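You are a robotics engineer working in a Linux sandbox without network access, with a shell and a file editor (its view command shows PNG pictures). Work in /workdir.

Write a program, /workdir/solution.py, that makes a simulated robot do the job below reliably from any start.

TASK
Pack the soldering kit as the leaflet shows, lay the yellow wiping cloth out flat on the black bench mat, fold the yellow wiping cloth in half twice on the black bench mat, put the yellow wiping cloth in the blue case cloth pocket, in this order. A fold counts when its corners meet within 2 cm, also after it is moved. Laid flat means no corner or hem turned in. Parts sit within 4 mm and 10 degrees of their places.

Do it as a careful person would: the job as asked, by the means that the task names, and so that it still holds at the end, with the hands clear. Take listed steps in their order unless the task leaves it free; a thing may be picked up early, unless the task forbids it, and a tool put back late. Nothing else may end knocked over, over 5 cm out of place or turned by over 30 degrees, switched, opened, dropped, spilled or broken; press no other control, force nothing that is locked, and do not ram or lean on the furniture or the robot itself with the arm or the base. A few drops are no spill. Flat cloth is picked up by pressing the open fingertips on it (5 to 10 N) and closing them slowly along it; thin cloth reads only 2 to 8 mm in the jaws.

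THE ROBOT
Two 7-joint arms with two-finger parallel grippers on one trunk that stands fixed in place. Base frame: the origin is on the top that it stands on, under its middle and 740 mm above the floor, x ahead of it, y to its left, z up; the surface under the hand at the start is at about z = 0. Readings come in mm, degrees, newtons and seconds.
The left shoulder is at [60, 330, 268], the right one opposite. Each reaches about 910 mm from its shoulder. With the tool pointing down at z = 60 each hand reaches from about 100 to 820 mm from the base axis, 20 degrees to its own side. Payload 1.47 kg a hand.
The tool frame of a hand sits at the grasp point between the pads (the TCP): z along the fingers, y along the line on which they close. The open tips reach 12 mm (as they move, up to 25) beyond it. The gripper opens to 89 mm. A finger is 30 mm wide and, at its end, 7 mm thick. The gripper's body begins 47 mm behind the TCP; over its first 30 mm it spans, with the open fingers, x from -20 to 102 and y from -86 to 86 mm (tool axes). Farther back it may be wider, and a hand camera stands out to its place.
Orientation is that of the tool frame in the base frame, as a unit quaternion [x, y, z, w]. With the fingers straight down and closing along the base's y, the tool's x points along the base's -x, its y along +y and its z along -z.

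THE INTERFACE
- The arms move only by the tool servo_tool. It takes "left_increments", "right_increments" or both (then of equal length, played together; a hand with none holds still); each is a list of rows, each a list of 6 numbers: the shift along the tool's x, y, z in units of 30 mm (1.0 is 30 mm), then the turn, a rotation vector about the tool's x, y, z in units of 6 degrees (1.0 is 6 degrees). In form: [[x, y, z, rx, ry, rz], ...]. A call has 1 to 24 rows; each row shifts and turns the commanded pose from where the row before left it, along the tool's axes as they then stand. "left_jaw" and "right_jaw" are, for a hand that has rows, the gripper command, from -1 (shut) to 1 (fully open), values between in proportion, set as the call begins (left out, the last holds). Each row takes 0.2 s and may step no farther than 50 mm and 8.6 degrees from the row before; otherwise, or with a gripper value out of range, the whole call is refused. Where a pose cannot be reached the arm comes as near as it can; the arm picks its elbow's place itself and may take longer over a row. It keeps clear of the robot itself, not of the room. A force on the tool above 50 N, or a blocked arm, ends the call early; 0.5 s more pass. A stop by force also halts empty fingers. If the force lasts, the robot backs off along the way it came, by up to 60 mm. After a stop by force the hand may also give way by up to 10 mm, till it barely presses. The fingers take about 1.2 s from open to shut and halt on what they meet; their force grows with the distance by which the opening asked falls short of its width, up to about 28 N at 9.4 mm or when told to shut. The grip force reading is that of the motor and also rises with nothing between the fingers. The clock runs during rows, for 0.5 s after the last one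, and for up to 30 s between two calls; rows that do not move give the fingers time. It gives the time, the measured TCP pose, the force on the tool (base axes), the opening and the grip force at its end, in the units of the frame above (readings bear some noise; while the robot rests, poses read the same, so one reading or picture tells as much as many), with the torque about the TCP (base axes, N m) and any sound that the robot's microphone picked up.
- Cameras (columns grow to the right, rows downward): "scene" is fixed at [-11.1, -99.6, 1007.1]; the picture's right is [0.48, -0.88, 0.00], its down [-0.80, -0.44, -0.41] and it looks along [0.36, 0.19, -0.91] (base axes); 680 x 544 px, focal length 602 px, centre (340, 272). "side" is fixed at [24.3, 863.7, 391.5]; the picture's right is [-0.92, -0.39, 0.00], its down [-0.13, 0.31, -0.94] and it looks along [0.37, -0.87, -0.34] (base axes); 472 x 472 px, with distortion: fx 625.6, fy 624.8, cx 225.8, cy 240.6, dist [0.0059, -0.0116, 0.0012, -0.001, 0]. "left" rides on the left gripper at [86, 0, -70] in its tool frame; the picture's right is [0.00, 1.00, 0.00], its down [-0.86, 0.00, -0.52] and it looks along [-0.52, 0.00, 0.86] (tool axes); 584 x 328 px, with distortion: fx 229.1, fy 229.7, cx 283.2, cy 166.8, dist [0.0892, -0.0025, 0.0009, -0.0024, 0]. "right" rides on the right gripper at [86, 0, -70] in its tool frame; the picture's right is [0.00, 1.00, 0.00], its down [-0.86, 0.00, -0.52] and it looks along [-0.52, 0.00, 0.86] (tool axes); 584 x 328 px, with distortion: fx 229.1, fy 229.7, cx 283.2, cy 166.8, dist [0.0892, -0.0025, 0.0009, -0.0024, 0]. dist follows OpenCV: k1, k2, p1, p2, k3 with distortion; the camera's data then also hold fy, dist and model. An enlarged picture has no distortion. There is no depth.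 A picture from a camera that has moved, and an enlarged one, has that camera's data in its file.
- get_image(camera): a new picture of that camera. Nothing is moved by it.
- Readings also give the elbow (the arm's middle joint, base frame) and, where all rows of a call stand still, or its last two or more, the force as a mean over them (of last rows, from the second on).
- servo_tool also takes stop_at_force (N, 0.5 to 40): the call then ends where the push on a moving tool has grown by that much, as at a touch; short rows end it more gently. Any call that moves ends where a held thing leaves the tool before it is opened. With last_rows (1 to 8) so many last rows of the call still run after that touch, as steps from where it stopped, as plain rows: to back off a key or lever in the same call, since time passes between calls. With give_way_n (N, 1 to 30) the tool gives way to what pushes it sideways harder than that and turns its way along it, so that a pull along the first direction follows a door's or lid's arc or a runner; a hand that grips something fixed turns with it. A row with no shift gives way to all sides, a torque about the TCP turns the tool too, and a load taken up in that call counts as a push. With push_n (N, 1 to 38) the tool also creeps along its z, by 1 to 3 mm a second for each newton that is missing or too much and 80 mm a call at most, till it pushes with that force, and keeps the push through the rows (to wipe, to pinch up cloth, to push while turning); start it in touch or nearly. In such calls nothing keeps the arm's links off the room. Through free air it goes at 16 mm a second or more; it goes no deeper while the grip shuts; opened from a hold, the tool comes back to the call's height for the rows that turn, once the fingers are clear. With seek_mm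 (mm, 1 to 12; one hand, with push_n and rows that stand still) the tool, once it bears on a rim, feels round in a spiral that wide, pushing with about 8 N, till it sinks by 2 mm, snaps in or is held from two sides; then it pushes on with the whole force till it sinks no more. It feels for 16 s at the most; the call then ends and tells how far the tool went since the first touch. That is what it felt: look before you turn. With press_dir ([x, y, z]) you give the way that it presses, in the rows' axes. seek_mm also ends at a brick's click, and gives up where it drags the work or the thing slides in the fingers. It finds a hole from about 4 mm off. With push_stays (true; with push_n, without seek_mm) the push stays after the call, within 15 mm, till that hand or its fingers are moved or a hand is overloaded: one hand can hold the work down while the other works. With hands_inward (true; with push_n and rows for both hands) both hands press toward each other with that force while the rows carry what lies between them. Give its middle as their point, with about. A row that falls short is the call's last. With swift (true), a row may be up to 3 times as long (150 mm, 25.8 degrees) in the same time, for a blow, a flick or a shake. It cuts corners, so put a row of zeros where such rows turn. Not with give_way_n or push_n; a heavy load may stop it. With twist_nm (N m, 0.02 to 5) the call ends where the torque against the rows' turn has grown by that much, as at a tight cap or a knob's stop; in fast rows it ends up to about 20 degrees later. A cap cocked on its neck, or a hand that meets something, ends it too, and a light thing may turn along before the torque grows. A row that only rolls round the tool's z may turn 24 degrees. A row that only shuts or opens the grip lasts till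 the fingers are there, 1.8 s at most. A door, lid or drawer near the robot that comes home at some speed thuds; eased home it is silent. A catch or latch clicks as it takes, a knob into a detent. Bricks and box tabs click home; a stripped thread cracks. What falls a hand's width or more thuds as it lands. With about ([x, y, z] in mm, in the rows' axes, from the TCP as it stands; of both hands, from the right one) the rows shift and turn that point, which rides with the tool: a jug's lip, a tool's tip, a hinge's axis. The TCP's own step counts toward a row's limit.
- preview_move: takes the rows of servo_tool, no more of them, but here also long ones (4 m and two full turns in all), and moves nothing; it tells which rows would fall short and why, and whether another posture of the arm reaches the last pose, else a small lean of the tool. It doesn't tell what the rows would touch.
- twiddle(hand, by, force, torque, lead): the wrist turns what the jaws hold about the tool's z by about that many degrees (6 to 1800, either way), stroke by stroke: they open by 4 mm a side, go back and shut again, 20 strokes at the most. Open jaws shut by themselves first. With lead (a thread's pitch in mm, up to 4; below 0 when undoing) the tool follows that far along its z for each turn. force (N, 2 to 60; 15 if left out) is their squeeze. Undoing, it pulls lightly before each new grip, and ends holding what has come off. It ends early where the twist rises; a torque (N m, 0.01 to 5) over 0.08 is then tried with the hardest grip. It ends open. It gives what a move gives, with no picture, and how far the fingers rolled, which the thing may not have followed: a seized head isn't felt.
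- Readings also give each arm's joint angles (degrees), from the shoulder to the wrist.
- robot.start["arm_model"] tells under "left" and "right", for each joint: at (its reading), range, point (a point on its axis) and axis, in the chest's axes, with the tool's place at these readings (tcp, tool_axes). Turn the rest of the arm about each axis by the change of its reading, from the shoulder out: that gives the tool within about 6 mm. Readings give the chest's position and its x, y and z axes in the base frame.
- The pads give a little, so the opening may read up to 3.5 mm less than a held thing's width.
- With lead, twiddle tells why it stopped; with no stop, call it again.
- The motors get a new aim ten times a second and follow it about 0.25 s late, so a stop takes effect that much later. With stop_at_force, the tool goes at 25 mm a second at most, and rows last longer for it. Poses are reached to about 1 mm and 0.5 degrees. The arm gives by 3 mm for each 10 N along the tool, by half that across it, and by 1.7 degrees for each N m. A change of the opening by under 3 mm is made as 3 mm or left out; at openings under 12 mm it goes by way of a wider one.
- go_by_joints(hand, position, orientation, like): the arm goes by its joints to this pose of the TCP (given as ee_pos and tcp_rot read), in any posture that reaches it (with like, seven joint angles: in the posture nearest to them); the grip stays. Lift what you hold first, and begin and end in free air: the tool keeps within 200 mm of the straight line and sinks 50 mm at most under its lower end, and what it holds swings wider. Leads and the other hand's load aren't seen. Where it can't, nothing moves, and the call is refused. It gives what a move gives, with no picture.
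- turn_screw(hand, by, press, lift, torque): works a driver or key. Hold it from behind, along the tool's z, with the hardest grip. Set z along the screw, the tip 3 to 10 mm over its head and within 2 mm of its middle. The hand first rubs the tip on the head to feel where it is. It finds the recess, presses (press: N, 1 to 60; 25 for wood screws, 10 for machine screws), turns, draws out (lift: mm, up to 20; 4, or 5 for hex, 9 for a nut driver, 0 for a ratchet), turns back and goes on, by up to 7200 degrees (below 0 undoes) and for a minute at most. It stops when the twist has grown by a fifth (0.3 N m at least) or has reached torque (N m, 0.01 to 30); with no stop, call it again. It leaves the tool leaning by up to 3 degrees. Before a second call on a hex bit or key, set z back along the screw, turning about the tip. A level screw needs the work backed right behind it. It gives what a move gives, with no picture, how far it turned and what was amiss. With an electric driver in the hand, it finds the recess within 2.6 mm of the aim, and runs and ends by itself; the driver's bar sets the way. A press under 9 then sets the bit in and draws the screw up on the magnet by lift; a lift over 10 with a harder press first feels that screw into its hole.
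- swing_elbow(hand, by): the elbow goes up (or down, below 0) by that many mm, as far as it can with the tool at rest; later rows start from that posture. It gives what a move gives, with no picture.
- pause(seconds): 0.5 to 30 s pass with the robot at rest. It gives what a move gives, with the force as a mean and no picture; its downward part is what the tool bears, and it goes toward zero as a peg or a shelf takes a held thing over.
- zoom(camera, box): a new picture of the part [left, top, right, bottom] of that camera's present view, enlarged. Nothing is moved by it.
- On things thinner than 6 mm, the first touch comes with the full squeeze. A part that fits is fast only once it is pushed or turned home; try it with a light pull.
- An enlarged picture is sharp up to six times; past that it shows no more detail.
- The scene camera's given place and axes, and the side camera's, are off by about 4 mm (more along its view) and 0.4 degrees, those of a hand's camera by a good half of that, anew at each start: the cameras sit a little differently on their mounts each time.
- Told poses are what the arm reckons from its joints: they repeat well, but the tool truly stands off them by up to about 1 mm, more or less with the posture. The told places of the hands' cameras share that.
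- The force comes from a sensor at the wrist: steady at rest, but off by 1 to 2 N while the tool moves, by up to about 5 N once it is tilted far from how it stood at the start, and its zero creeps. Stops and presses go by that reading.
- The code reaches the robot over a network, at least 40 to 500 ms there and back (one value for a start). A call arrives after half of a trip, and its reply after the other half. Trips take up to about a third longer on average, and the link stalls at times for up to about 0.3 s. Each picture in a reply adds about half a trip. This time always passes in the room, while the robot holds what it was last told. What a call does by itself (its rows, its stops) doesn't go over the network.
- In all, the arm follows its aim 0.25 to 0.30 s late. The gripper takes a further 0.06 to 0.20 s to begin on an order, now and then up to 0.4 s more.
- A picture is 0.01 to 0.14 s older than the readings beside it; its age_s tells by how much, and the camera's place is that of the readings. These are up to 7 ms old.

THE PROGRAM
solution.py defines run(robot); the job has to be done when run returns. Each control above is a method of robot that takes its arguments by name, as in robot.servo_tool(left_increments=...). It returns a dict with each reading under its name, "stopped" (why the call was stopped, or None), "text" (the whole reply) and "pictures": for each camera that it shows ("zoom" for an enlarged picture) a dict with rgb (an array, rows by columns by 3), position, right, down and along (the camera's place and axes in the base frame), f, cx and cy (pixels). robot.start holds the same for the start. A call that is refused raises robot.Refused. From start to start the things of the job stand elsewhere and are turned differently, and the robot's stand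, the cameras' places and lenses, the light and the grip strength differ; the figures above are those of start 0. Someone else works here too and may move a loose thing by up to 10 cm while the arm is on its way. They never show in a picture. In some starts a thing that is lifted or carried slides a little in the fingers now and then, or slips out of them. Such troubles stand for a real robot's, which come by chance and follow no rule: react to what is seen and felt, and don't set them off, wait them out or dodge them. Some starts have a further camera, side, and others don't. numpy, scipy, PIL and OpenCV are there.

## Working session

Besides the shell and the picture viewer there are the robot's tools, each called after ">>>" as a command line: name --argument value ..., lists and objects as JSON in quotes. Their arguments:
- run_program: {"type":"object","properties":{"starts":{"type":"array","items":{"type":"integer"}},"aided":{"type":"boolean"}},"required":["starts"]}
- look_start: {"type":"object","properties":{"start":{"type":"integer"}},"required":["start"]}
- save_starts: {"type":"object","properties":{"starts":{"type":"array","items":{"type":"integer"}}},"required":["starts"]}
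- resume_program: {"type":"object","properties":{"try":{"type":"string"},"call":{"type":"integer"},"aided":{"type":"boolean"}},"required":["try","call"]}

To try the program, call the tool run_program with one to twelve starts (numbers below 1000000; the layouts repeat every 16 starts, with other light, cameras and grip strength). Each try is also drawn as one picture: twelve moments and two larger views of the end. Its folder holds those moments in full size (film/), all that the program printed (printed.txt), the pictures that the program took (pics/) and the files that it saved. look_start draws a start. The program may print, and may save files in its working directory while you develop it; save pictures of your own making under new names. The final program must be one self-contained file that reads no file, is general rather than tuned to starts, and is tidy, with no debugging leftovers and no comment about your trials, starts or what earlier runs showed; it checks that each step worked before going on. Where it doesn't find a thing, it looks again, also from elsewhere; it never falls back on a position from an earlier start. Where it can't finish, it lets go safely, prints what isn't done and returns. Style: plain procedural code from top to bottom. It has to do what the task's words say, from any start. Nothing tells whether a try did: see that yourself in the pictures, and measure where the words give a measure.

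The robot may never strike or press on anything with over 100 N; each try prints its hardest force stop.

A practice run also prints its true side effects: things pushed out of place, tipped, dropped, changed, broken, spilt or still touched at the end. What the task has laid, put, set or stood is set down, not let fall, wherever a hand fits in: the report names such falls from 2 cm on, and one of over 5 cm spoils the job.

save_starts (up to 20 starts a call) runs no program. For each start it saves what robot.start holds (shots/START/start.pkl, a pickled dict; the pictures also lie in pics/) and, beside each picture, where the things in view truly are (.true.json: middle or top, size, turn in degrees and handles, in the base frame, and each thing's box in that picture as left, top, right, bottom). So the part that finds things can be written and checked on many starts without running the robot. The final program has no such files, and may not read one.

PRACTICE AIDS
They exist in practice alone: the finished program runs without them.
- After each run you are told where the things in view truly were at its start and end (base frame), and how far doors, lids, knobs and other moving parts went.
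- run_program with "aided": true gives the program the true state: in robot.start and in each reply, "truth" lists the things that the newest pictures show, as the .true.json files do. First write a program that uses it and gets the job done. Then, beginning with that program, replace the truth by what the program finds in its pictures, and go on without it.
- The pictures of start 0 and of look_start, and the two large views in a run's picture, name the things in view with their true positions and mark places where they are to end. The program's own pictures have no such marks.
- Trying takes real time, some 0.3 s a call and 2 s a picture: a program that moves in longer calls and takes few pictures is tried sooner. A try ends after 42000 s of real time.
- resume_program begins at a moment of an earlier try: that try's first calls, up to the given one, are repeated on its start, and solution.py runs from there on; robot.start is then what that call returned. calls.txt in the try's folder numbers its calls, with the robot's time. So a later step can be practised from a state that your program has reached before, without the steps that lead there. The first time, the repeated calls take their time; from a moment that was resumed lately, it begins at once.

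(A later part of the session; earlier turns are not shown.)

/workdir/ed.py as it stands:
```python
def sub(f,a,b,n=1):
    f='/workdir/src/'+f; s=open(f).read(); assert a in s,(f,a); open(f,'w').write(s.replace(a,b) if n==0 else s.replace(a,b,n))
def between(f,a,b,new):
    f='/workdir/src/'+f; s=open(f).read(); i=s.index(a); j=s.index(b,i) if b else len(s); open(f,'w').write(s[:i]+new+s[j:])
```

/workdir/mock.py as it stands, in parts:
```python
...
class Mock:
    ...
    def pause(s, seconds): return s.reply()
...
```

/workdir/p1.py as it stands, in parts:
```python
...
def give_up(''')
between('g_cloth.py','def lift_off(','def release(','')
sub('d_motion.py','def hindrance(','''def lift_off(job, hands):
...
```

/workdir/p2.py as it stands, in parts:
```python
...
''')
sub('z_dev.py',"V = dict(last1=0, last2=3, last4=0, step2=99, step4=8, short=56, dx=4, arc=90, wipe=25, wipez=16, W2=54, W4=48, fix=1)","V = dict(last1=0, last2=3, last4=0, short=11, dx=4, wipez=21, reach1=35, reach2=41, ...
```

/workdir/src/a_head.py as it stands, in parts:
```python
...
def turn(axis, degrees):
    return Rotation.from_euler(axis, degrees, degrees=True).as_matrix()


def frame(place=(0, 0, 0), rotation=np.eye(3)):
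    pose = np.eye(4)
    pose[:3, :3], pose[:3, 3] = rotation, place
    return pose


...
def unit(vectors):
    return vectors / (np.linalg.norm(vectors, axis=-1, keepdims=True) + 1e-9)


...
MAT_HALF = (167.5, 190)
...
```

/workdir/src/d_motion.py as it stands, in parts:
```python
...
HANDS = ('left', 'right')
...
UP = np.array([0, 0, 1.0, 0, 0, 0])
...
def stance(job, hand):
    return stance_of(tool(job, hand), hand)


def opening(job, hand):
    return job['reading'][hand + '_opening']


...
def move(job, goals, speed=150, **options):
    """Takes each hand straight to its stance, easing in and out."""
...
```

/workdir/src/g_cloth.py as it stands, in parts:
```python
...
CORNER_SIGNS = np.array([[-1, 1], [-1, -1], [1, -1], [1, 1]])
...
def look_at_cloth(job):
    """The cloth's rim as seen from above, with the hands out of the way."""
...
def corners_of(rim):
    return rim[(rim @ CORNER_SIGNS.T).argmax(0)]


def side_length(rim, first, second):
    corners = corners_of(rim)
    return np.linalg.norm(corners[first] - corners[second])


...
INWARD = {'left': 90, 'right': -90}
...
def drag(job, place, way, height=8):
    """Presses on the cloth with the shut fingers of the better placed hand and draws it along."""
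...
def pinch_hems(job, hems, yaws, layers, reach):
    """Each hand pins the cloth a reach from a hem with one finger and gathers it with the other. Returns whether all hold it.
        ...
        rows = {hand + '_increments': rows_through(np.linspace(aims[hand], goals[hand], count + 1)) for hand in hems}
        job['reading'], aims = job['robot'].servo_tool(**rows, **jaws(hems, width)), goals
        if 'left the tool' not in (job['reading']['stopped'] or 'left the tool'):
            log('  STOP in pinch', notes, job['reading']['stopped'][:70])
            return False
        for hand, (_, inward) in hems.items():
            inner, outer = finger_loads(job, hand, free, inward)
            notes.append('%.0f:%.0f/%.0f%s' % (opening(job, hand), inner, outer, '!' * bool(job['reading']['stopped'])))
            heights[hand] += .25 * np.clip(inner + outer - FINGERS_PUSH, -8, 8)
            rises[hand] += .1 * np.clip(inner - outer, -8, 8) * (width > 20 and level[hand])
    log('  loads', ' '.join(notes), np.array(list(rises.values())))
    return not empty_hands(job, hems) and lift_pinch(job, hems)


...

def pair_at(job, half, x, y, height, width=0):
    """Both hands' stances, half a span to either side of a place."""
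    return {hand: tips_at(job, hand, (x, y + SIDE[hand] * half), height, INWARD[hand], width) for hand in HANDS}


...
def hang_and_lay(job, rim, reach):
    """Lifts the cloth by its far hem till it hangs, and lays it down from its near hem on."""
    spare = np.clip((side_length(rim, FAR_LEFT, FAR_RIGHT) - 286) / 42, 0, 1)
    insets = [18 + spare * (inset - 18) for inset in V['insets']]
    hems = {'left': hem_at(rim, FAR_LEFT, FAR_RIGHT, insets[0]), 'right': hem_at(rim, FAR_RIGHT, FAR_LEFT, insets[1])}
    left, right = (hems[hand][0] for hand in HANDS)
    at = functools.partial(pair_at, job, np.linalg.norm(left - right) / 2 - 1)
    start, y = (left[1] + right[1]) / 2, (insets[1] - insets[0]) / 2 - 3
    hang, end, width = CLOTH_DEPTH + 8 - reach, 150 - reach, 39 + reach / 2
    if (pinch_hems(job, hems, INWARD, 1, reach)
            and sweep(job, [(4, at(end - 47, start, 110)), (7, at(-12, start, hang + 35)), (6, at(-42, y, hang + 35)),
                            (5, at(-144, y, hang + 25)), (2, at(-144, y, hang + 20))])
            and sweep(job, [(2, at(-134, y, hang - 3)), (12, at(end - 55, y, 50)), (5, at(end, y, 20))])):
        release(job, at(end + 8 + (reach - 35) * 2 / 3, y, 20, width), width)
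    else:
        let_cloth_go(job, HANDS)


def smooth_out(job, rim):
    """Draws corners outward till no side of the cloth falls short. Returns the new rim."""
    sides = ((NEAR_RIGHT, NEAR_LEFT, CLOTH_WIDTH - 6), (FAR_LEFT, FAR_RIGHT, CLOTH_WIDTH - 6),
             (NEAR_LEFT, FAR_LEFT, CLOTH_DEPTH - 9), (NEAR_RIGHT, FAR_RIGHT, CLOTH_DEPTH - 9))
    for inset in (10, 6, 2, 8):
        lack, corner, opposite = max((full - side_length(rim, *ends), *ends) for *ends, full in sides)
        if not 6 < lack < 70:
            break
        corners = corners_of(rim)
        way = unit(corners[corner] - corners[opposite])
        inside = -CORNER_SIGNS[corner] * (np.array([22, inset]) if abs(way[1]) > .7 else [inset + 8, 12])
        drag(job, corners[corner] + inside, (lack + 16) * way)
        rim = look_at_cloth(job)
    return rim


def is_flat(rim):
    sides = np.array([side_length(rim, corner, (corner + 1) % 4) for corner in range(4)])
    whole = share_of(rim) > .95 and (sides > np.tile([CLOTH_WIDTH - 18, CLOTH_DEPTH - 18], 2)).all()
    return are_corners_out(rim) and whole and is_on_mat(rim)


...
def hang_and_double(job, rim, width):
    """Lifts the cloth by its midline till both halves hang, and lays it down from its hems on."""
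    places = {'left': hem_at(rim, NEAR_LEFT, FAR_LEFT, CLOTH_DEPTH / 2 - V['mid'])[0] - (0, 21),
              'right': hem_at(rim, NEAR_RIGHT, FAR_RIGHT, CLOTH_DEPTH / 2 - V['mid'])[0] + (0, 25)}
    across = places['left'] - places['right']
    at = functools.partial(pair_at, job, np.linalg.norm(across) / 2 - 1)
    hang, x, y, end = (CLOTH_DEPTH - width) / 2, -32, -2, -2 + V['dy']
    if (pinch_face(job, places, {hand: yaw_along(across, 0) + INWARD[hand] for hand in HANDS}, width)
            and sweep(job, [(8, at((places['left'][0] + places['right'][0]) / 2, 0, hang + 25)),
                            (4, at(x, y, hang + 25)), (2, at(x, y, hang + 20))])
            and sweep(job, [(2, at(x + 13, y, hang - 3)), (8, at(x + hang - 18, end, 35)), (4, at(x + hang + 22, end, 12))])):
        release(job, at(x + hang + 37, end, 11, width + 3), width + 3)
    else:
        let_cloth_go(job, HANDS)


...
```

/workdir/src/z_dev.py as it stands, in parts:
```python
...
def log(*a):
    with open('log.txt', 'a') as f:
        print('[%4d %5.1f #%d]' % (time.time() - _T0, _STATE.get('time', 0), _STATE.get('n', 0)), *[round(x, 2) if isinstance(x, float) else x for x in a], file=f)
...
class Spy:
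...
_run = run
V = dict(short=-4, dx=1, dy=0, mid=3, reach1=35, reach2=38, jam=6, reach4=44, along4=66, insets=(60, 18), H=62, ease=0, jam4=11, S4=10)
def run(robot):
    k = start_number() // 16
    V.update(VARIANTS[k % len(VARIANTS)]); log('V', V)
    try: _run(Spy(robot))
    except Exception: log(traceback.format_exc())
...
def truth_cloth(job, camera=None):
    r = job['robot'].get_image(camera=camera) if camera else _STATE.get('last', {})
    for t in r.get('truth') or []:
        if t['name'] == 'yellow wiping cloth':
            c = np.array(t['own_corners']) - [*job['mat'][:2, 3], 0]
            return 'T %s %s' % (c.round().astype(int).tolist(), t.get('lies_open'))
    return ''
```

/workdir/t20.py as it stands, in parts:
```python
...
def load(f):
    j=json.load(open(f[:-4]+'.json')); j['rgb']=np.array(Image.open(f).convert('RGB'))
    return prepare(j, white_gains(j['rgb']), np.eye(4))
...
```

```bash
cd /workdir && nproc; for s in 2688 2725 2767 2776 2797 2814 2818 2839 2857 2874; do echo == $s $(head -1 runs/051_start$s/log.txt | grep -o "'reach1': [0-9]*"); awk '/FOLDED/{exit} /\] cloth/{print}' runs/051_start$s/log.txt | tail -n +3 | sed 's/.*\]\] \([0-9.]*\) T/\1 T/' ; done; for s in 2707 2747; do echo == $s; sed -n '/\] cloth/,$p' runs/051_start$s/log.txt | cut -c1-250; done
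```

```text
2
== 2688 'reach1': 35
0.962 T [[-127, 168, 7], [-138, -153, 3], [130, -170, 3], [136, 155, 3]] 0.97
0.972 T [[-127, 168, 6], [-137, -165, 3], [130, -170, 3], [136, 155, 3]] 0.98
0.509 T [[-14, 171, 8], [-16, -165, 11], [-11, -169, 9], [-8, 168, 3]] 0.51
== 2725 'reach1': 35
0.973 T [[-138, 164, 5], [-137, -158, 3], [132, -171, 3], [140, 160, 4]] 0.98
0.990 T [[-142, 155, 8], [-135, -180, 3], [133, -172, 3], [132, 160, 3]] 0.99
0.502 T [[-17, 172, 8], [-10, -166, 3], [15, -172, 6], [-13, 164, 3]] 0.51
== 2767 'reach1': 56
0.895 T [[-126, 159, 5], [-128, -160, 3], [105, -168, 3], [136, 143, 3]] 0.89
0.925 T [[-126, 158, 5], [-156, -159, 3], [103, -173, 3], [136, 141, 3]] 0.93
0.967 T [[-140, 156, 5], [-155, -181, 3], [103, -173, 3], [128, 141, 9]] 0.97
0.881 T [[-74, 149, 4], [-121, -159, 3], [134, -163, 3], [151, 160, 3]] 0.89
0.948 T [[-102, 143, 16], [-122, -189, 3], [134, -171, 3], [138, 158, 3]] 0.95
0.959 T [[-139, 144, 6], [-122, -189, 3], [134, -171, 3], [123, 161, 4]] 0.96
0.494 T [[-15, 177, 4], [-15, -162, 23], [1, -162, 21], [-6, 170, 3]] 0.5
== 2776 'reach1': 35
0.944 T [[-115, 149, 3], [-136, -159, 3], [137, -173, 3], [131, 159, 18]] 0.95
0.944 T [[-115, 149, 3], [-136, -159, 3], [137, -173, 3], [131, 159, 18]] 0.95
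0.953 T [[-115, 149, 4], [-135, -169, 3], [137, -173, 3], [131, 159, 18]] 0.96
0.963 T [[-132, 150, 4], [-135, -169, 3], [137, -173, 3], [130, 161, 14]] 0.97
0.966 T [[-132, 150, 4], [-135, -171, 3], [137, -173, 3], [130, 161, 15]] 0.97
0.514 T [[-14, 173, 4], [-16, -164, 7], [-14, -172, 7], [-7, 165, 3]] 0.51
== 2797 'reach1': 56
0.904 T [[-131, 164, 11], [-144, -145, 3], [119, -168, 3], [133, 149, 3]] 0.9
0.947 T [[-137, 164, 11], [-143, -172, 3], [120, -169, 3], [132, 150, 3]] 0.94
0.967 T [[-116, 182, 6], [-121, -154, 3], [147, -158, 3], [160, 159, 4]] 0.97
0.981 T [[-117, 181, 7], [-119, -152, 3], [148, -154, 4], [160, 180, 3]] 0.97
0.512 T [[-14, 171, 7], [-16, -165, 9], [-13, -171, 7], [-11, 166, 3]] 0.52
== 2814 'reach1': 35
0.974 T [[-131, 152, 13], [-136, -151, 3], [135, -169, 3], [140, 164, 3]] 0.97
0.993 T [[-133, 158, 12], [-135, -166, 3], [135, -169, 3], [140, 164, 3]] 0.98
0.495 T [[-13, 163, 10], [0, -170, 12], [-21, -164, 11], [-10, 167, 3]] 0.49
== 2818 'reach1': 35
0.766 T [[-132, -153, 3], [-141, -318, 1], [134, -349, 1], [107, -14, 4]] 0.78
0.972 T [[-140, 150, 10], [-136, -157, 3], [136, -171, 3], [138, 163, 3]] 0.97
1.003 T [[-145, 145, 13], [-133, -188, 3], [138, -173, 3], [127, 161, 3]] 1.0
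0.512 T [[-16, 169, 11], [-15, -167, 10], [-11, -171, 9], [-12, 168, 3]] 0.51
== 2839 'reach1': 56
0.766 T [[-115, -161, 3], [-124, -327, 1], [151, -357, 1], [124, -22, 4]] 0.77
0.928 T [[-151, 146, 9], [-125, -172, 3], [111, -169, 3], [115, 164, 3]] 0.92
0.961 T [[-151, 146, 8], [-150, -174, 3], [110, -172, 3], [122, 158, 3]] 0.95
0.522 T [[-13, 173, 8], [-17, -165, 5], [-16, -170, 5], [1, 169, 3]] 0.51
== 2857 'reach1': 35
0.962 T [[-138, 161, 6], [-137, -155, 3], [132, -171, 3], [139, 164, 3]] 0.96
0.974 T [[-138, 161, 7], [-135, -168, 3], [132, -171, 3], [139, 164, 3]] 0.97
0.505 T [[-13, 174, 7], [-16, -161, 13], [-12, -171, 11], [-3, 168, 3]] 0.51
== 2874 'reach1': 56
0.902 T [[-133, 150, 8], [-126, -161, 3], [114, -172, 3], [130, 156, 4]] 0.89
0.915 T [[-133, 150, 8], [-125, -174, 3], [114, -172, 3], [130, 156, 4]] 0.91
0.956 T [[-133, 155, 9], [-154, -173, 3], [114, -177, 3], [130, 144, 5]] 0.95
0.967 T [[-139, 158, 9], [-145, -171, 3], [118, -173, 3], [134, 160, 5]] 0.96
0.514 T [[-15, 170, 9], [-14, -168, 7], [-10, -170, 6], [-12, 167, 3]] 0.51
== 2707
[1654 626.4 #342] cloth [[-197, -145], [-205, -326], [65, -350], [70, -117]] 0.631 T [[-199, -145, 1], [-206, -327, 1], [67, -350, 1], [69, -116, 3]] 0.64
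[1732 644.1 #348]   drag right (-8, np.float64(116.94635810612183)) None
[1765 653.2 #353] cloth [[-178, -121], [-186, -319], [88, -340], [62, -3]] 0.799 T [[-174, -145, 3], [-187, -320, 1], [90, -340, 1], [61, -2, 4]] 0.8
[1957 684.8 #368]   loads 62:2/3 62:5/0 63:4/4 62:5/2 63:4/4 62:5/1 56:5/2 55:3/3 48:2/6 46:2/5 39:7/2 40:5/3 33:4/3 32:4/3 24:4/4 24:2/5 18:-0/6 18:2/5 10:1/7 10:5/4 3:2/9 3:8/1 [1.3 2.1]
[2005 688.5 #370]   shut 2 [(2.4, 20.5), (2.4, 19.9)]
[2025 689.9 #371]   pinched 0 [(2.4, 20.6), (2.4, 19.4)]
[2177 715.8 #382] cloth [[-131, 158], [-128, -156], [126, -172], [124, 160]] 0.901 T [[-132, 157, 7], [-129, -155, 3], [109, -168, 3], [126, 155, 3]] 0.89
[2236 736.0 #389]   drag left [  0.3 -31. ] None
[2275 749.9 #396] cloth [[-131, 158], [-128, -160], [126, -172], [124, 160]] 0.903 T [[-132, 157, 7], [-129, -160, 3], [109, -168, 3], [126, 155, 3]] 0.89
[2325 767.4 #403]   drag left [  0.3 -27. ] stopped in row 2 (left hand): the force on the tool passed its limit at 50 N (the readings are from after the stop); the commanded pose is now the measured one
[2369 781.2 #410] cloth [[-131, 158], [-128, -160], [126, -172], [124, 160]] 0.904 T [[-132, 157, 7], [-128, -160, 3], [109, -168, 3], [126, 155, 3]] 0.89
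[2427 800.5 #417]   drag left [  0.3 -27. ] None
[2461 814.4 #424] cloth [[-131, 158], [-127, -163], [125, -172], [124, 160]] 0.905 T [[-132, 157, 7], [-127, -162, 3], [109, -168, 3], [126, 155, 3]] 0.9
[2525 833.6 #431]   drag left [-28.8   1. ] None
[2570 847.6 #438] cloth [[-131, 158], [-153, -161], [110, -179], [132, 146]] 0.915 T [[-132, 157, 7], [-153, -162, 3], [106, -174, 3], [131, 144, 7]] 0.91
[2570 847.6 #438]   corners [ 87.7  94.6 103.6  87.2]
[2721 872.4 #450]   loads 39:4/3 40:5/1 40:5/3 40:4/3 40:2/5 40:4/4 33:4/2 32:2/4 24:3/4 26:7/-1 18:5/3 16:0/5 10:8/-1 12:1/4 3:9/-1 9:-1/10 [1.3 2.2]
[2759 876.1 #452]   shut 1 [(2.4, 20.8), (9.2, 27.8)]
[2772 877.6 #453]   pinched 0 [(2.4, 21.0), (8.8, 25.8)]
[3087 902.4 #464] cloth [[-108, 170], [-120, -150], [135, -170], [146, 162]] 0.899 T [[-109, 169, 5], [-120, -150, 3], [133, -167, 3], [152, 153, 3]] 0.89
[3214 921.9 #471]   drag right [-26.9   0.8] None
[3280 936.1 #478] cloth [[-130, 170], [-120, -150], [135, -168], [142, 160]] 0.897 T [[-131, 169, 4], [-120, -150, 3], [134, -164, 3], [142, 159, 3]] 0.9
[3407 956.7 #485]   drag left [-25.3   1.8] None
[3480 970.7 #492] cloth [[-130, 171], [-141, -148], [136, -167], [138, 161]] 0.920 T [[-131, 170, 3], [-141, -148, 3], [135, -167, 3], [137, 161, 3]] 0.92
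[3531 990.0 #499]   drag left [ -0.9 -25.8] None
[3563 1004.1 #506] cloth [[-130, 171], [-140, -151], [136, -167], [138, 161]] 0.926 T [[-131, 170, 3], [-140, -151, 3], [135, -167, 3], [138, 160, 3]] 0.92
[3614 1023.5 #513]   drag left [ -0.7 -22.8] None
[3645 1037.2 #520] cloth [[-130, 171], [-139, -154], [136, -167], [139, 160]] 0.932 T [[-131, 170, 3], [-139, -155, 3], [135, -167, 3], [138, 160, 3]] 0.93
[3645 1037.2 #520]   corners [ 85.4  94.6  92.3 107.5]
[3645 1037.2 #520] NOT DONE the cloth does not lie flat
== 2747
[1116 395.1 #254] cloth [[-149, -147], [-154, -326], [117, -354], [124, -120]] 0.630 T [[-148, -146, 3], [-156, -325, 1], [118, -352, 1], [123, -118, 4]] 0.64
[1169 407.8 #260]   drag right (-8, np.float64(115.89532255847598)) None
[1197 415.6 #266] cloth [[-128, -127], [-134, -317], [139, -344], [115, -6]] 0.795 T [[-123, -144, 3], [-136, -315, 1], [140, -342, 1], [114, -5, 4]] 0.81
[1350 442.0 #281]   loads 62:3/1 62:5/0 62:4/0 62:4/2 62:4/1 62:2/3 55:2/4 56:4/3 46:2/4 46:3/4 41:1/5 41:3/5 34:2/5 34:6/3 26:6/2 26:1/6 18:3/5 18:6/3 12:3/6 12:4/5 4:8/1 3:13/-4 [1.3 1.3]
[1384 444.8 #283]   shut 2 [(3.3, 25.5), (2.9, 18.1)]
[1401 446.3 #284]   pinched 0 [(3.3, 25.0), (2.9, 17.8)]
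[1554 469.4 #295] cloth [[-132, 164], [-131, -155], [113, -172], [134, 150]] 0.903 T [[-132, 164, 5], [-131, -153, 3], [103, -165, 3], [134, 151, 3]] 0.9
[1610 485.9 #302]   drag left [-36.3   2.5] None
[1624 489.6 #304]   OFF None [ 189.  -344.3  131.4  180.     0.2    0.1] [ 189.1 -344.3  260.   180.     0.2    0.1]
[1646 497.0 #308] cloth [[-132, 163], [-146, -155], [108, -173], [133, 153]] 0.912 T [[-132, 164, 6], [-146, -153, 3], [102, -167, 3], [133, 154, 5]] 0.91
[1723 512.8 #315]   drag left [ -1.2 -26.7] None
[1737 516.4 #317]   OFF None [ 196.9 -373.2  126.5  180.3    0.1    0. ] [ 197.  -375.2  260.   180.5    0.1   -0.1]
[1757 523.8 #321] cloth [[-141, 158], [-145, -179], [110, -176], [130, 153]] 0.954 T [[-141, 158, 10], [-144, -178, 3], [100, -169, 3], [129, 153, 12]] 0.95
[1776 533.0 #324]   OFF 150 None {'left': array([ 2.5,  7.2,  0.4, -0.9,  0.2, -0.1])}
[1782 535.8 #326]   OFF None [ 189.2 -359.8  191.2  179.2    0.2   -0. ] [ 189.5 -360.6  260.   179.2    0.2   -0.1]
[1786 537.7 #328]   rewinding left [77.1, 68.7, 18.6, 16.0, -17.6, 96.2, 81.3]
[1803 543.4 #331] cloth [[-141, 158], [-145, -179], [110, -176], [130, 153]] 0.953 T [[-141, 158, 10], [-144, -178, 3], [100, -169, 3], [129, 153, 12]] 0.95
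[1821 551.7 #334]   OFF 150 None {'left': array([ 3.3,  8.6,  5.8, -1.3,  0. ,  0.3])}
[1825 553.7 #336]   OFF None [ 196.5 -358.8  197.9  178.9    0.1    0.5] [ 196.2 -359.4  260.   178.7    0.1    0.3]
[1841 560.1 #340] cloth [[-140, 158], [-145, -179], [110, -176], [130, 153]] 0.954 T [[-141, 158, 10], [-144, -178, 3], [100, -169, 3], [129, 153, 12]] 0.95
[1841 560.1 #340]   corners [ 87.7  96.9 103.7  92.3]
[1981 580.9 #352]   loads 39:2/2 39:6/1 39:2/3 39:4/2 39:4/3 40:4/4 32:6/0 31:0/6 25:1/4 25:4/3 19:3/4 18:7/2 13:-0/6 12:7/1 3:8/0 4:4/7 [1.4 1.3]
[2029 584.8 #354]   shut 2 [(2.9, 18.9), (2.4, 28.1)]
[2042 585.9 #355]   pinched 0 [(2.9, 18.6), (2.4, 27.3)]
[2197 611.0 #366] cloth [[-117, 162], [-106, -173], [144, -168], [147, 140]] 0.925 T [[-118, 162, 5], [-105, -172, 3], [132, -160, 3], [147, 140, 3]] 0.92
[2252 624.2 #372]   drag right [ 0.4 37. ] None
[2280 632.8 #378] cloth [[-118, 166], [-93, -166], [155, -145], [135, 159]] 0.921 T [[-119, 167, 5], [-93, -164, 3], [137, -137, 3], [134, 161, 4]] 0.91
[2340 645.6 #384]   drag right [-2.6 40.3] None
[2364 654.0 #388]   rewinding right [79.1, -83.5, -37.8, 104.8, -62.9, 137.0, -130.7]
[2373 655.9 #391] cloth [[-118, 167], [-67, -148], [178, -106], [149, 182]] 0.895 T [[-120, 167, 3], [-66, -147, 3], [157, -102, 3], [130, 194, 3]] 0.89
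[2432 668.8 #397]   drag right [-5.6 55.3] None
[2458 677.7 #403] cloth [[-119, 165], [-57, -140], [182, -90], [158, 186]] 0.870 T [[-120, 166, 3], [-57, -138, 3], [164, -90, 3], [126, 200, 1]] 0.87
[2519 690.5 #409]   drag right [-5.9 67.7] None
[2554 699.5 #415] cloth [[-109, 165], [-26, -99], [191, -25], [152, 247]] 0.804 T [[-112, 165, 3], [-26, -97, 3], [177, -25, 12], [115, 255, 1]] 0.81
[2554 699.5 #415]   corners [ 92.8  94.2 120.4 123.7]
[2554 699.5 #415] NOT DONE the cloth does not lie flat
```

```bash
cd /workdir && cat res.sh go.sh show.sh build.sh ed.py src/y_run.py; cat /tmp/e.py; sed -n '/FOLDED/,$p' runs/051_start2818/log.txt | cut -c1-200; ls runs/051_start2818 | head -20
```

```text
#!/bin/sh
# res.sh RUN 'python body using job' : build a resume experiment with the job state of RUN
cd /workdir; python3 - "$1" "$2" > /tmp/state.py <<'P'
import pickle,sys,base64,textwrap
j=pickle.load(open('runs/%s/job.pkl'%sys.argv[1],'rb'))
for c in j['cameras'].values(): c['rgb']=c['rgb'].shape; c['masks']={}
print('import base64\n_JOB=%r'%base64.b64encode(pickle.dumps(j)))
print('''def A(*a): return np.array(a, float)
def run(robot):
    job = pickle.loads(base64.b64decode(_JOB))
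    for c in job['cameras'].values(): c['rgb'] = np.zeros(c['rgb'], np.float32)
    job['robot'] = Spy(robot)
    job['reading'] = job['robot'].pause(seconds=.5)
    try:
%s
    except Exception: log(traceback.format_exc())'''%textwrap.indent(sys.argv[2],' '*8))
P
cat /tmp/x.py >> /tmp/state.py; ./build.sh /tmp/state.py
#!/bin/sh
cd /workdir; ./res.sh 038_start107 "job['mat'][:2, 3] = 322.9, -200.3
park(job, ['left'])
$1
finish(job)"
#!/bin/sh
# show.sh [n]: log and last n pictures of the newest run
cd /workdir; R=$(ls -d runs/*_start* | tail -1); date -u +%H:%M; echo $R; cut -c13-200 $R/log.txt | grep -v "${SKIP:-zzz}"
python3 mont.py v/m.png ${2:-3} ${W:-400} $(ls $R/pics/*.png | tail -${1:-6})
#!/bin/sh
# build.sh [extra file]: development build (with logging); the final one leaves out z_dev
cd /workdir; cat src/[a-z]_*.py $1 > solution.py; python3 -c "import solution"
def sub(f,a,b,n=1):
    f='/workdir/src/'+f; s=open(f).read(); assert a in s,(f,a); open(f,'w').write(s.replace(a,b) if n==0 else s.replace(a,b,n))
def between(f,a,b,new):
    f='/workdir/src/'+f; s=open(f).read(); i=s.index(a); j=s.index(b,i) if b else len(s); open(f,'w').write(s[:i]+new+s[j:])


# ---------------------------------------------------------------- the job

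def begin(robot):
    """What the program knows, as it stands at the start."""
    job = dict(robot=robot, reading=robot.start, gains={}, mounts={}, cameras={}, parts={}, packed=[], dropped=set(),
               cloth=np.empty((0, 3)), case=None, mat=None)
    for camera in ('scene', *HANDS):
        picture = robot.start['pictures'][camera]
        job['gains'][camera], job['mounts'][camera] = white_gains(picture['rgb']), np.eye(4)
        whole = job['cameras'][camera] = prepare(picture, job['gains'][camera], np.eye(4))
        if camera in HANDS:
            whole['pose'] = np.linalg.inv(tool(job, camera)) @ whole['pose']
    return job


def run(robot):
    job = begin(robot)
    try:
        pack_kit(job)
        park(job)
        pickle.dump({k: v for k, v in job.items() if k != 'robot'}, open('job.pkl', 'wb')); log('PACKED')
        fold_and_stow(job)
        log('DONE')
    except (Unfinished, robot.Refused) as problem:
        print('Not done:', problem); log('NOT DONE', problem)
        let_go(job, HANDS)
    park(job)
VARIANTS = [dict(reach1=a, reach2=b, reach4=c, ease=d, jam=9) for a, b, c, d in [
    (35, 30, 44, 0), (56, 36, 32, 0), (35, 42, 56, 0), (56, 54, 38, 0),
    (56, 30, 38, 1.5), (35, 36, 56, 1.5), (56, 42, 44, 1.5), (35, 54, 32, 1.5),
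    (35, 36, 38, 0), (56, 30, 56, 0), (35, 42, 32, 1.5), (56, 36, 44, 1.5)]]
[2760 798.0 #554] FOLDED [340.  140.1 337.  137.2]
[2760 798.0 #554]   length 0.0 36
[2991 816.6 #566]   loads 44:1/6 42:5/3 42:5/3 32:4/3 27:2/5 20:3/4 12:4/4 7:9/2 [1.6]
[2991 816.6 #566]   shut 0 [(6.8, 15.7)]
[3049 818.2 #567]   pinched 0 [(5.1, 27.9)]
[3054 818.2 #568]   up T [[-15, 169, 11], [-1, -158, 33], [4, -164, 7], [-12, 168, 3]] 0.48
[3198 823.0 #570]   held [ 53.8 137.6] T [[-15, 170, 11], [-3, 111, 21], [-1, 113, 14], [-12, 168, 3]] 0.25
[3198 823.0 #570]   stroke 20
[3320 835.5 #578] cloth [[-10, 180], [-22, 5], [121, 6], [126, 172]] 0.259 T [[-15, 171, 7], [-12, 181, 9], [-10, 171, 17], [-12, 168, 3]] 0.26
[3320 835.5 #578] FOLDED [175.4 144.  166.1 137.2]
[3579 858.1 #592]   loads 44:2/3 44:2/6 44:4/3 39:5/5 32:4/4 26:4/3 19:3/4 13:2/7 8:-1/10 [3.2]
[3579 858.1 #592]   shut 0 [(8.4, 26.7)]
[3591 859.2 #593]   pinched 0 [(8.0, 26.1)]
[3607 860.4 #595]   lifted T [[1, 167, 58], [8, 172, 72], [-11, 139, 92], [2, 164, 3]] 0.22
[3669 866.1 #597]   in T [[55, 399, 29], [62, 403, 46], [44, 374, 63], [20, 300, 41]] 0.24
[3669 866.1 #597]   stroke 10
[3738 881.2 #607] cloth [[46, 418], [28, 234], [181, 249], [171, 412]] 0.273 T [[42, 407, 5], [45, 418, 6], [43, 406, 14], [20, 300, 41]] 0.28
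[3738 881.2 #607] STOWED
[3738 881.2 #607] DONE
calls.txt
film
film.png
job.pkl
log.txt
pics
printed.txt
solution.py
spy.txt
truth.txt
```

```bash
cd /workdir && python3 - <<'E'
from ed import *
sub('g_cloth.py',"def pair_at(job, half, x, y, height, width=0):","def pair_at(job, yaws, half, x, y, height, width=0):")
sub('g_cloth.py',"height, INWARD[hand], width) for hand in HANDS}","height, yaws[hand], width) for hand in HANDS}")
sub('g_cloth.py',"""    at = functools.partial(pair_at, job, np.linalg.norm(left - right) / 2 - 1)""","""    yaws = {'left': 90, 'right': V['yawr']}
    at = functools.partial(pair_at, job, yaws, np.linalg.norm(left - right) / 2 - 1)""")
sub('g_cloth.py',"pinch_hems(job, hems, INWARD, 1, reach)","pinch_hems(job, hems, yaws, 1, reach)")
sub('g_cloth.py',"functools.partial(pair_at, job, np.linalg.norm(across) / 2 - 1)","functools.partial(pair_at, job, INWARD, np.linalg.norm(across) / 2 - 1)")
sub('g_cloth.py',"""            heights[hand] += .25""","""            if layers == 4: log('    step', notes[-1], truth_cloth(job, hand))
            heights[hand] += .25""")
# guards on the smoothing drags
between('g_cloth.py',"    for inset in (10, 6, 2, 8):","def is_flat",'''    tries = dict.fromkeys(sides, 0)
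    for _ in range(4):
        lacks = {side: side[2] - side_length(rim, *side[:2]) for side in sides if tries[side] < 2}
        side = max(lacks, key=lacks.get)
        if not 6 < lacks[side] < 70:
            break
        corners, (corner, opposite, _), inset = corners_of(rim), side, (10, 4)[tries[side]]
        way = unit(corners[corner] - corners[opposite])
        inside = -CORNER_SIGNS[corner] * (np.array([22, inset]) if abs(way[1]) > .7 else [inset + 8, 12])
        if (np.abs(corners[corner] + lacks[side] * way) > np.add(MAT_HALF, 2)).any():
            break
        drag(job, corners[corner] + inside, (lacks[side] + 16) * way)
        rim = look_at_cloth(job)
        tries[side] += 1 + (np.linalg.norm(corners_of(rim)[opposite] - corners[opposite]) > 10)
    return rim


''')
sub('z_dev.py',"short=-4,","yawr=-90, short=-4,")
sub('z_dev.py',"reach2=38, jam=6,","reach2=36, jam=7,")
sub('z_dev.py',"jam4=11","jam4=12")
E
grep -n "def park" -A12 src/d_motion.py | head -5
cat > /tmp/v.py <<'E'
VARIANTS = [dict(yawr=a, insets=b, short=c, dy=d, reach4=e) for a, b, c, d, e in [
    (-270, (60, 60), 8, 0, 40), (-90, (44, 44), 8, 0, 54), (-270, (60, 60), 8, -12, 54), (-90, (44, 44), 8, -12, 40),
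    (-270, (60, 60), 12, 0, 54), (-270, (76, 76), 8, 0, 40), (-270, (60, 60), 12, -12, 40), (-90, (44, 44), 12, 0, 40),
    (-270, (76, 76), 8, -12, 54), (-270, (60, 60), 8, 0, 54), (-90, (44, 44), 12, -12, 54), (-270, (76, 76), 12, 0, 40)]]
_whole = run
E
cat > res2.sh <<'E'
#!/bin/sh
# res2.sh RUN 'body': one build that runs the whole job from a start and the body when resumed
cd /workdir; python3 - "$1" "$2" > /tmp/state.py <<'P'
import pickle,sys,base64,textwrap
j=pickle.load(open('runs/%s/job.pkl'%sys.argv[1],'rb'))
for c in j['cameras'].values(): c['rgb']=c['rgb'].shape; c['masks']={}
print(open('/tmp/v.py').read())
print('import base64\n_JOB=%r'%base64.b64encode(pickle.dumps(j)))
print('''def run(robot):
    if robot.start['time'] < 1: return _whole(robot)
    job = pickle.loads(base64.b64decode(_JOB))
    for c in job['cameras'].values(): c['rgb'] = np.zeros(c['rgb'], np.float32)
    job['robot'] = Spy(robot)
    job['reading'] = job['robot'].pause(seconds=.5)
    try:
%s
    except Exception: log(traceback.format_exc())'''%textwrap.indent(sys.argv[2],' '*8))
P
./build.sh /tmp/state.py
E
chmod +x res2.sh; grep -n "def survey_mat" -A22 src/*.py | cut -d- -f3- ; grep -n "mat" runs/051_start2818/log.txt | tail -3; grep -E "^ *(578|579|58[0-3])\b" runs/051_start2818/calls.txt | cut -c1-150; head -3 runs/051_start2818/calls.txt | cut -c1-150
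```

```text
262:def parking(hand):
263-    return np.array([330, 590 * SIDE[hand], 370, 30 * SIDE[hand], 0, 0], float)
264-
265-
266:def park(job, hands=HANDS):
src/e_look.py:76:def survey_mat(job):
    """Measures the cleared mat from close by, and with it sets the scene camera's error right once more."""
    park(job, ['right'])
    views, edges = [], mat_edges(job['case'])
    for y, yaw in ((-70, 0), (130, 90), (30, 180)):
        travel(job, 'left', view_stance('left', apply(job['mat'], (0, y, 0)), yaw, 250))
        views.append(take(job, 'left', block_around(job['mat'], np.add(MAT_HALF, 20), MAT_TOP)))
    mat, _, support = snap(views, edges, job['mat'], (10, 10, 0, 0, 0, 2), 12, (1, 1, 1, .2, .2, .2))
    park(job)
    view = take(job, 'scene', block_around(job['mat'], np.add(MAT_HALF, 40), MAT_TOP))
    _, mount, agreement = snap([view], edges, mat, (0,) * 6, 12, (4, 4, 6, .4, .4, .4))
    log('mat', job['mat'][:2, 3], mat[:2, 3], heading(mat), support, agreement)
    if min(support, agreement) > .4:
        job['mat'], job['mounts']['scene'] = mat, job['mounts']['scene'] @ mount


def loose(job):
    return [name for name in PARTS if name not in job['packed']]


def resting_places(job, name):
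    """Where a loose part may be: on or near the mat, after a fall also on the case, but not in another part."""
    places = lattice(*[np.arange(c, c + s, 3.0) for c, s in zip(BENCH_CORNER, BENCH_SIZE)], [MAT_TOP])
179:[1914 641.6 #467] mat [320.3  -0.5] [322.7  -0.4] 0.24 0.59 0.77
578 835.9 s zoom
579 837.0 s servo_tool
580 842.5 s servo_tool
581 843.6 s servo_tool
582 845.3 s servo_tool
583 846.3 s servo_tool
1 3.5 s servo_tool
2 3.6 s get_image
3 9.6 s servo_tool
```

```bash
cd /workdir && for n in 580 581 582 583 584; do grep "^#$n " runs/051_start2818/spy.txt | cut -c1-330; done
```

```text
#580 servo_tool real 20.3 sim 842.5 {'left_increments': 24} time: 842.5 | left_ee_pos: [372.7, 173.6, 191.0] | left_tcp_rot: [0.996, -0.082, -0.002, 0.03] | left_force: [0.2, -0.4, 0.5] | left_ft_torque: [0.05, 0.03, 0.02] | left_opening: 43.5 | left_grasp_force: 0.1 | left_joint angles: [26.2, -21.7, -1.5, 145.0, 3.4, 55.8, 13.
#581 servo_tool real 5.0 sim 843.6 {'left_increments': 2} time: 843.6 | left_ee_pos: [374.6, 155.6, 183.7] | left_tcp_rot: [0.999, -0.029, -0.002, 0.031] | left_force: [0.1, -0.4, 0.5] | left_ft_torque: [0.05, 0.01, 0.02] | left_opening: 43.5 | left_grasp_force: 0.0 | left_joint angles: [26.2, -19.3, 1.0, 144.3, 4.4, 53.7, 21.3]
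#582 servo_tool real 7.2 sim 845.3 {'left_increments': 5} time: 845.3 | left_ee_pos: [375.4, 155.5, 60.5] | left_tcp_rot: [0.999, -0.025, -0.001, 0.031] | left_force: [-0.1, -0.3, 0.6] | left_ft_torque: [0.04, -0.02, 0.01] | left_opening: 43.5 | left_grasp_force: 0.1 | left_joint angles: [26.4, -2.5, 1.6, 152.5, 7.0, 28.7, 19.0]
#583 servo_tool real 13.0 sim 846.3 {'left_increments': 2} time: 846.3 | left_ee_pos: [375.0, 154.5, 34.8] | left_tcp_rot: [0.999, -0.03, 0.0, 0.032] | left_force: [0.1, -0.2, 0.8] | left_ft_torque: [0.03, 0.01, 0.01] | left_opening: 43.5 | left_grasp_force: 0.1 | left_joint angles: [26.6, 2.5, 1.9, 152.9, 8.2, 23.3, 17.6] | lef
#584 servo_tool real 25.1 sim 847.4 {'left_increments': 2, 'left_jaw': 0.022471910112359605} time: 847.4 | left_ee_pos: [376.0, 154.3, 27.5] | left_tcp_rot: [0.999, -0.03, 0.0, 0.032] | left_force: [-1.3, 0.1, 5.9] | left_ft_torque: [0.04, 0.04, 0.01] | left_opening: 44.1 | left_grasp_force: 0.1 | left_joint angles: [26.5, 4.1, 
```

```bash
cd /workdir && cat > go2.sh <<'E'
#!/bin/sh
cd /workdir; ./res2.sh 051_start2818 "job['mat'] = frame((322.7, -.4, 0), turn('z', .24))
place, inward = np.array([53.5, 171.5]), unit(np.array([-.06, -1]))
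$1
move(job, {'left': stance(job, 'left') + 40 * UP}, 100)
log('lifted', opening(job, 'left'), truth_cloth(job, 'left'))"
E
chmod +x go2.sh; ./go2.sh "log('pre', truth_cloth(job, 'left'))
pinch_hems(job, {'left': (place, inward)}, {'left': 180}, 4, 38)" && python3 mock.py 14 2>&1 | tail -3
```

```text
Not done: the cloth is not in the pocket
14 ok, sim 528
```

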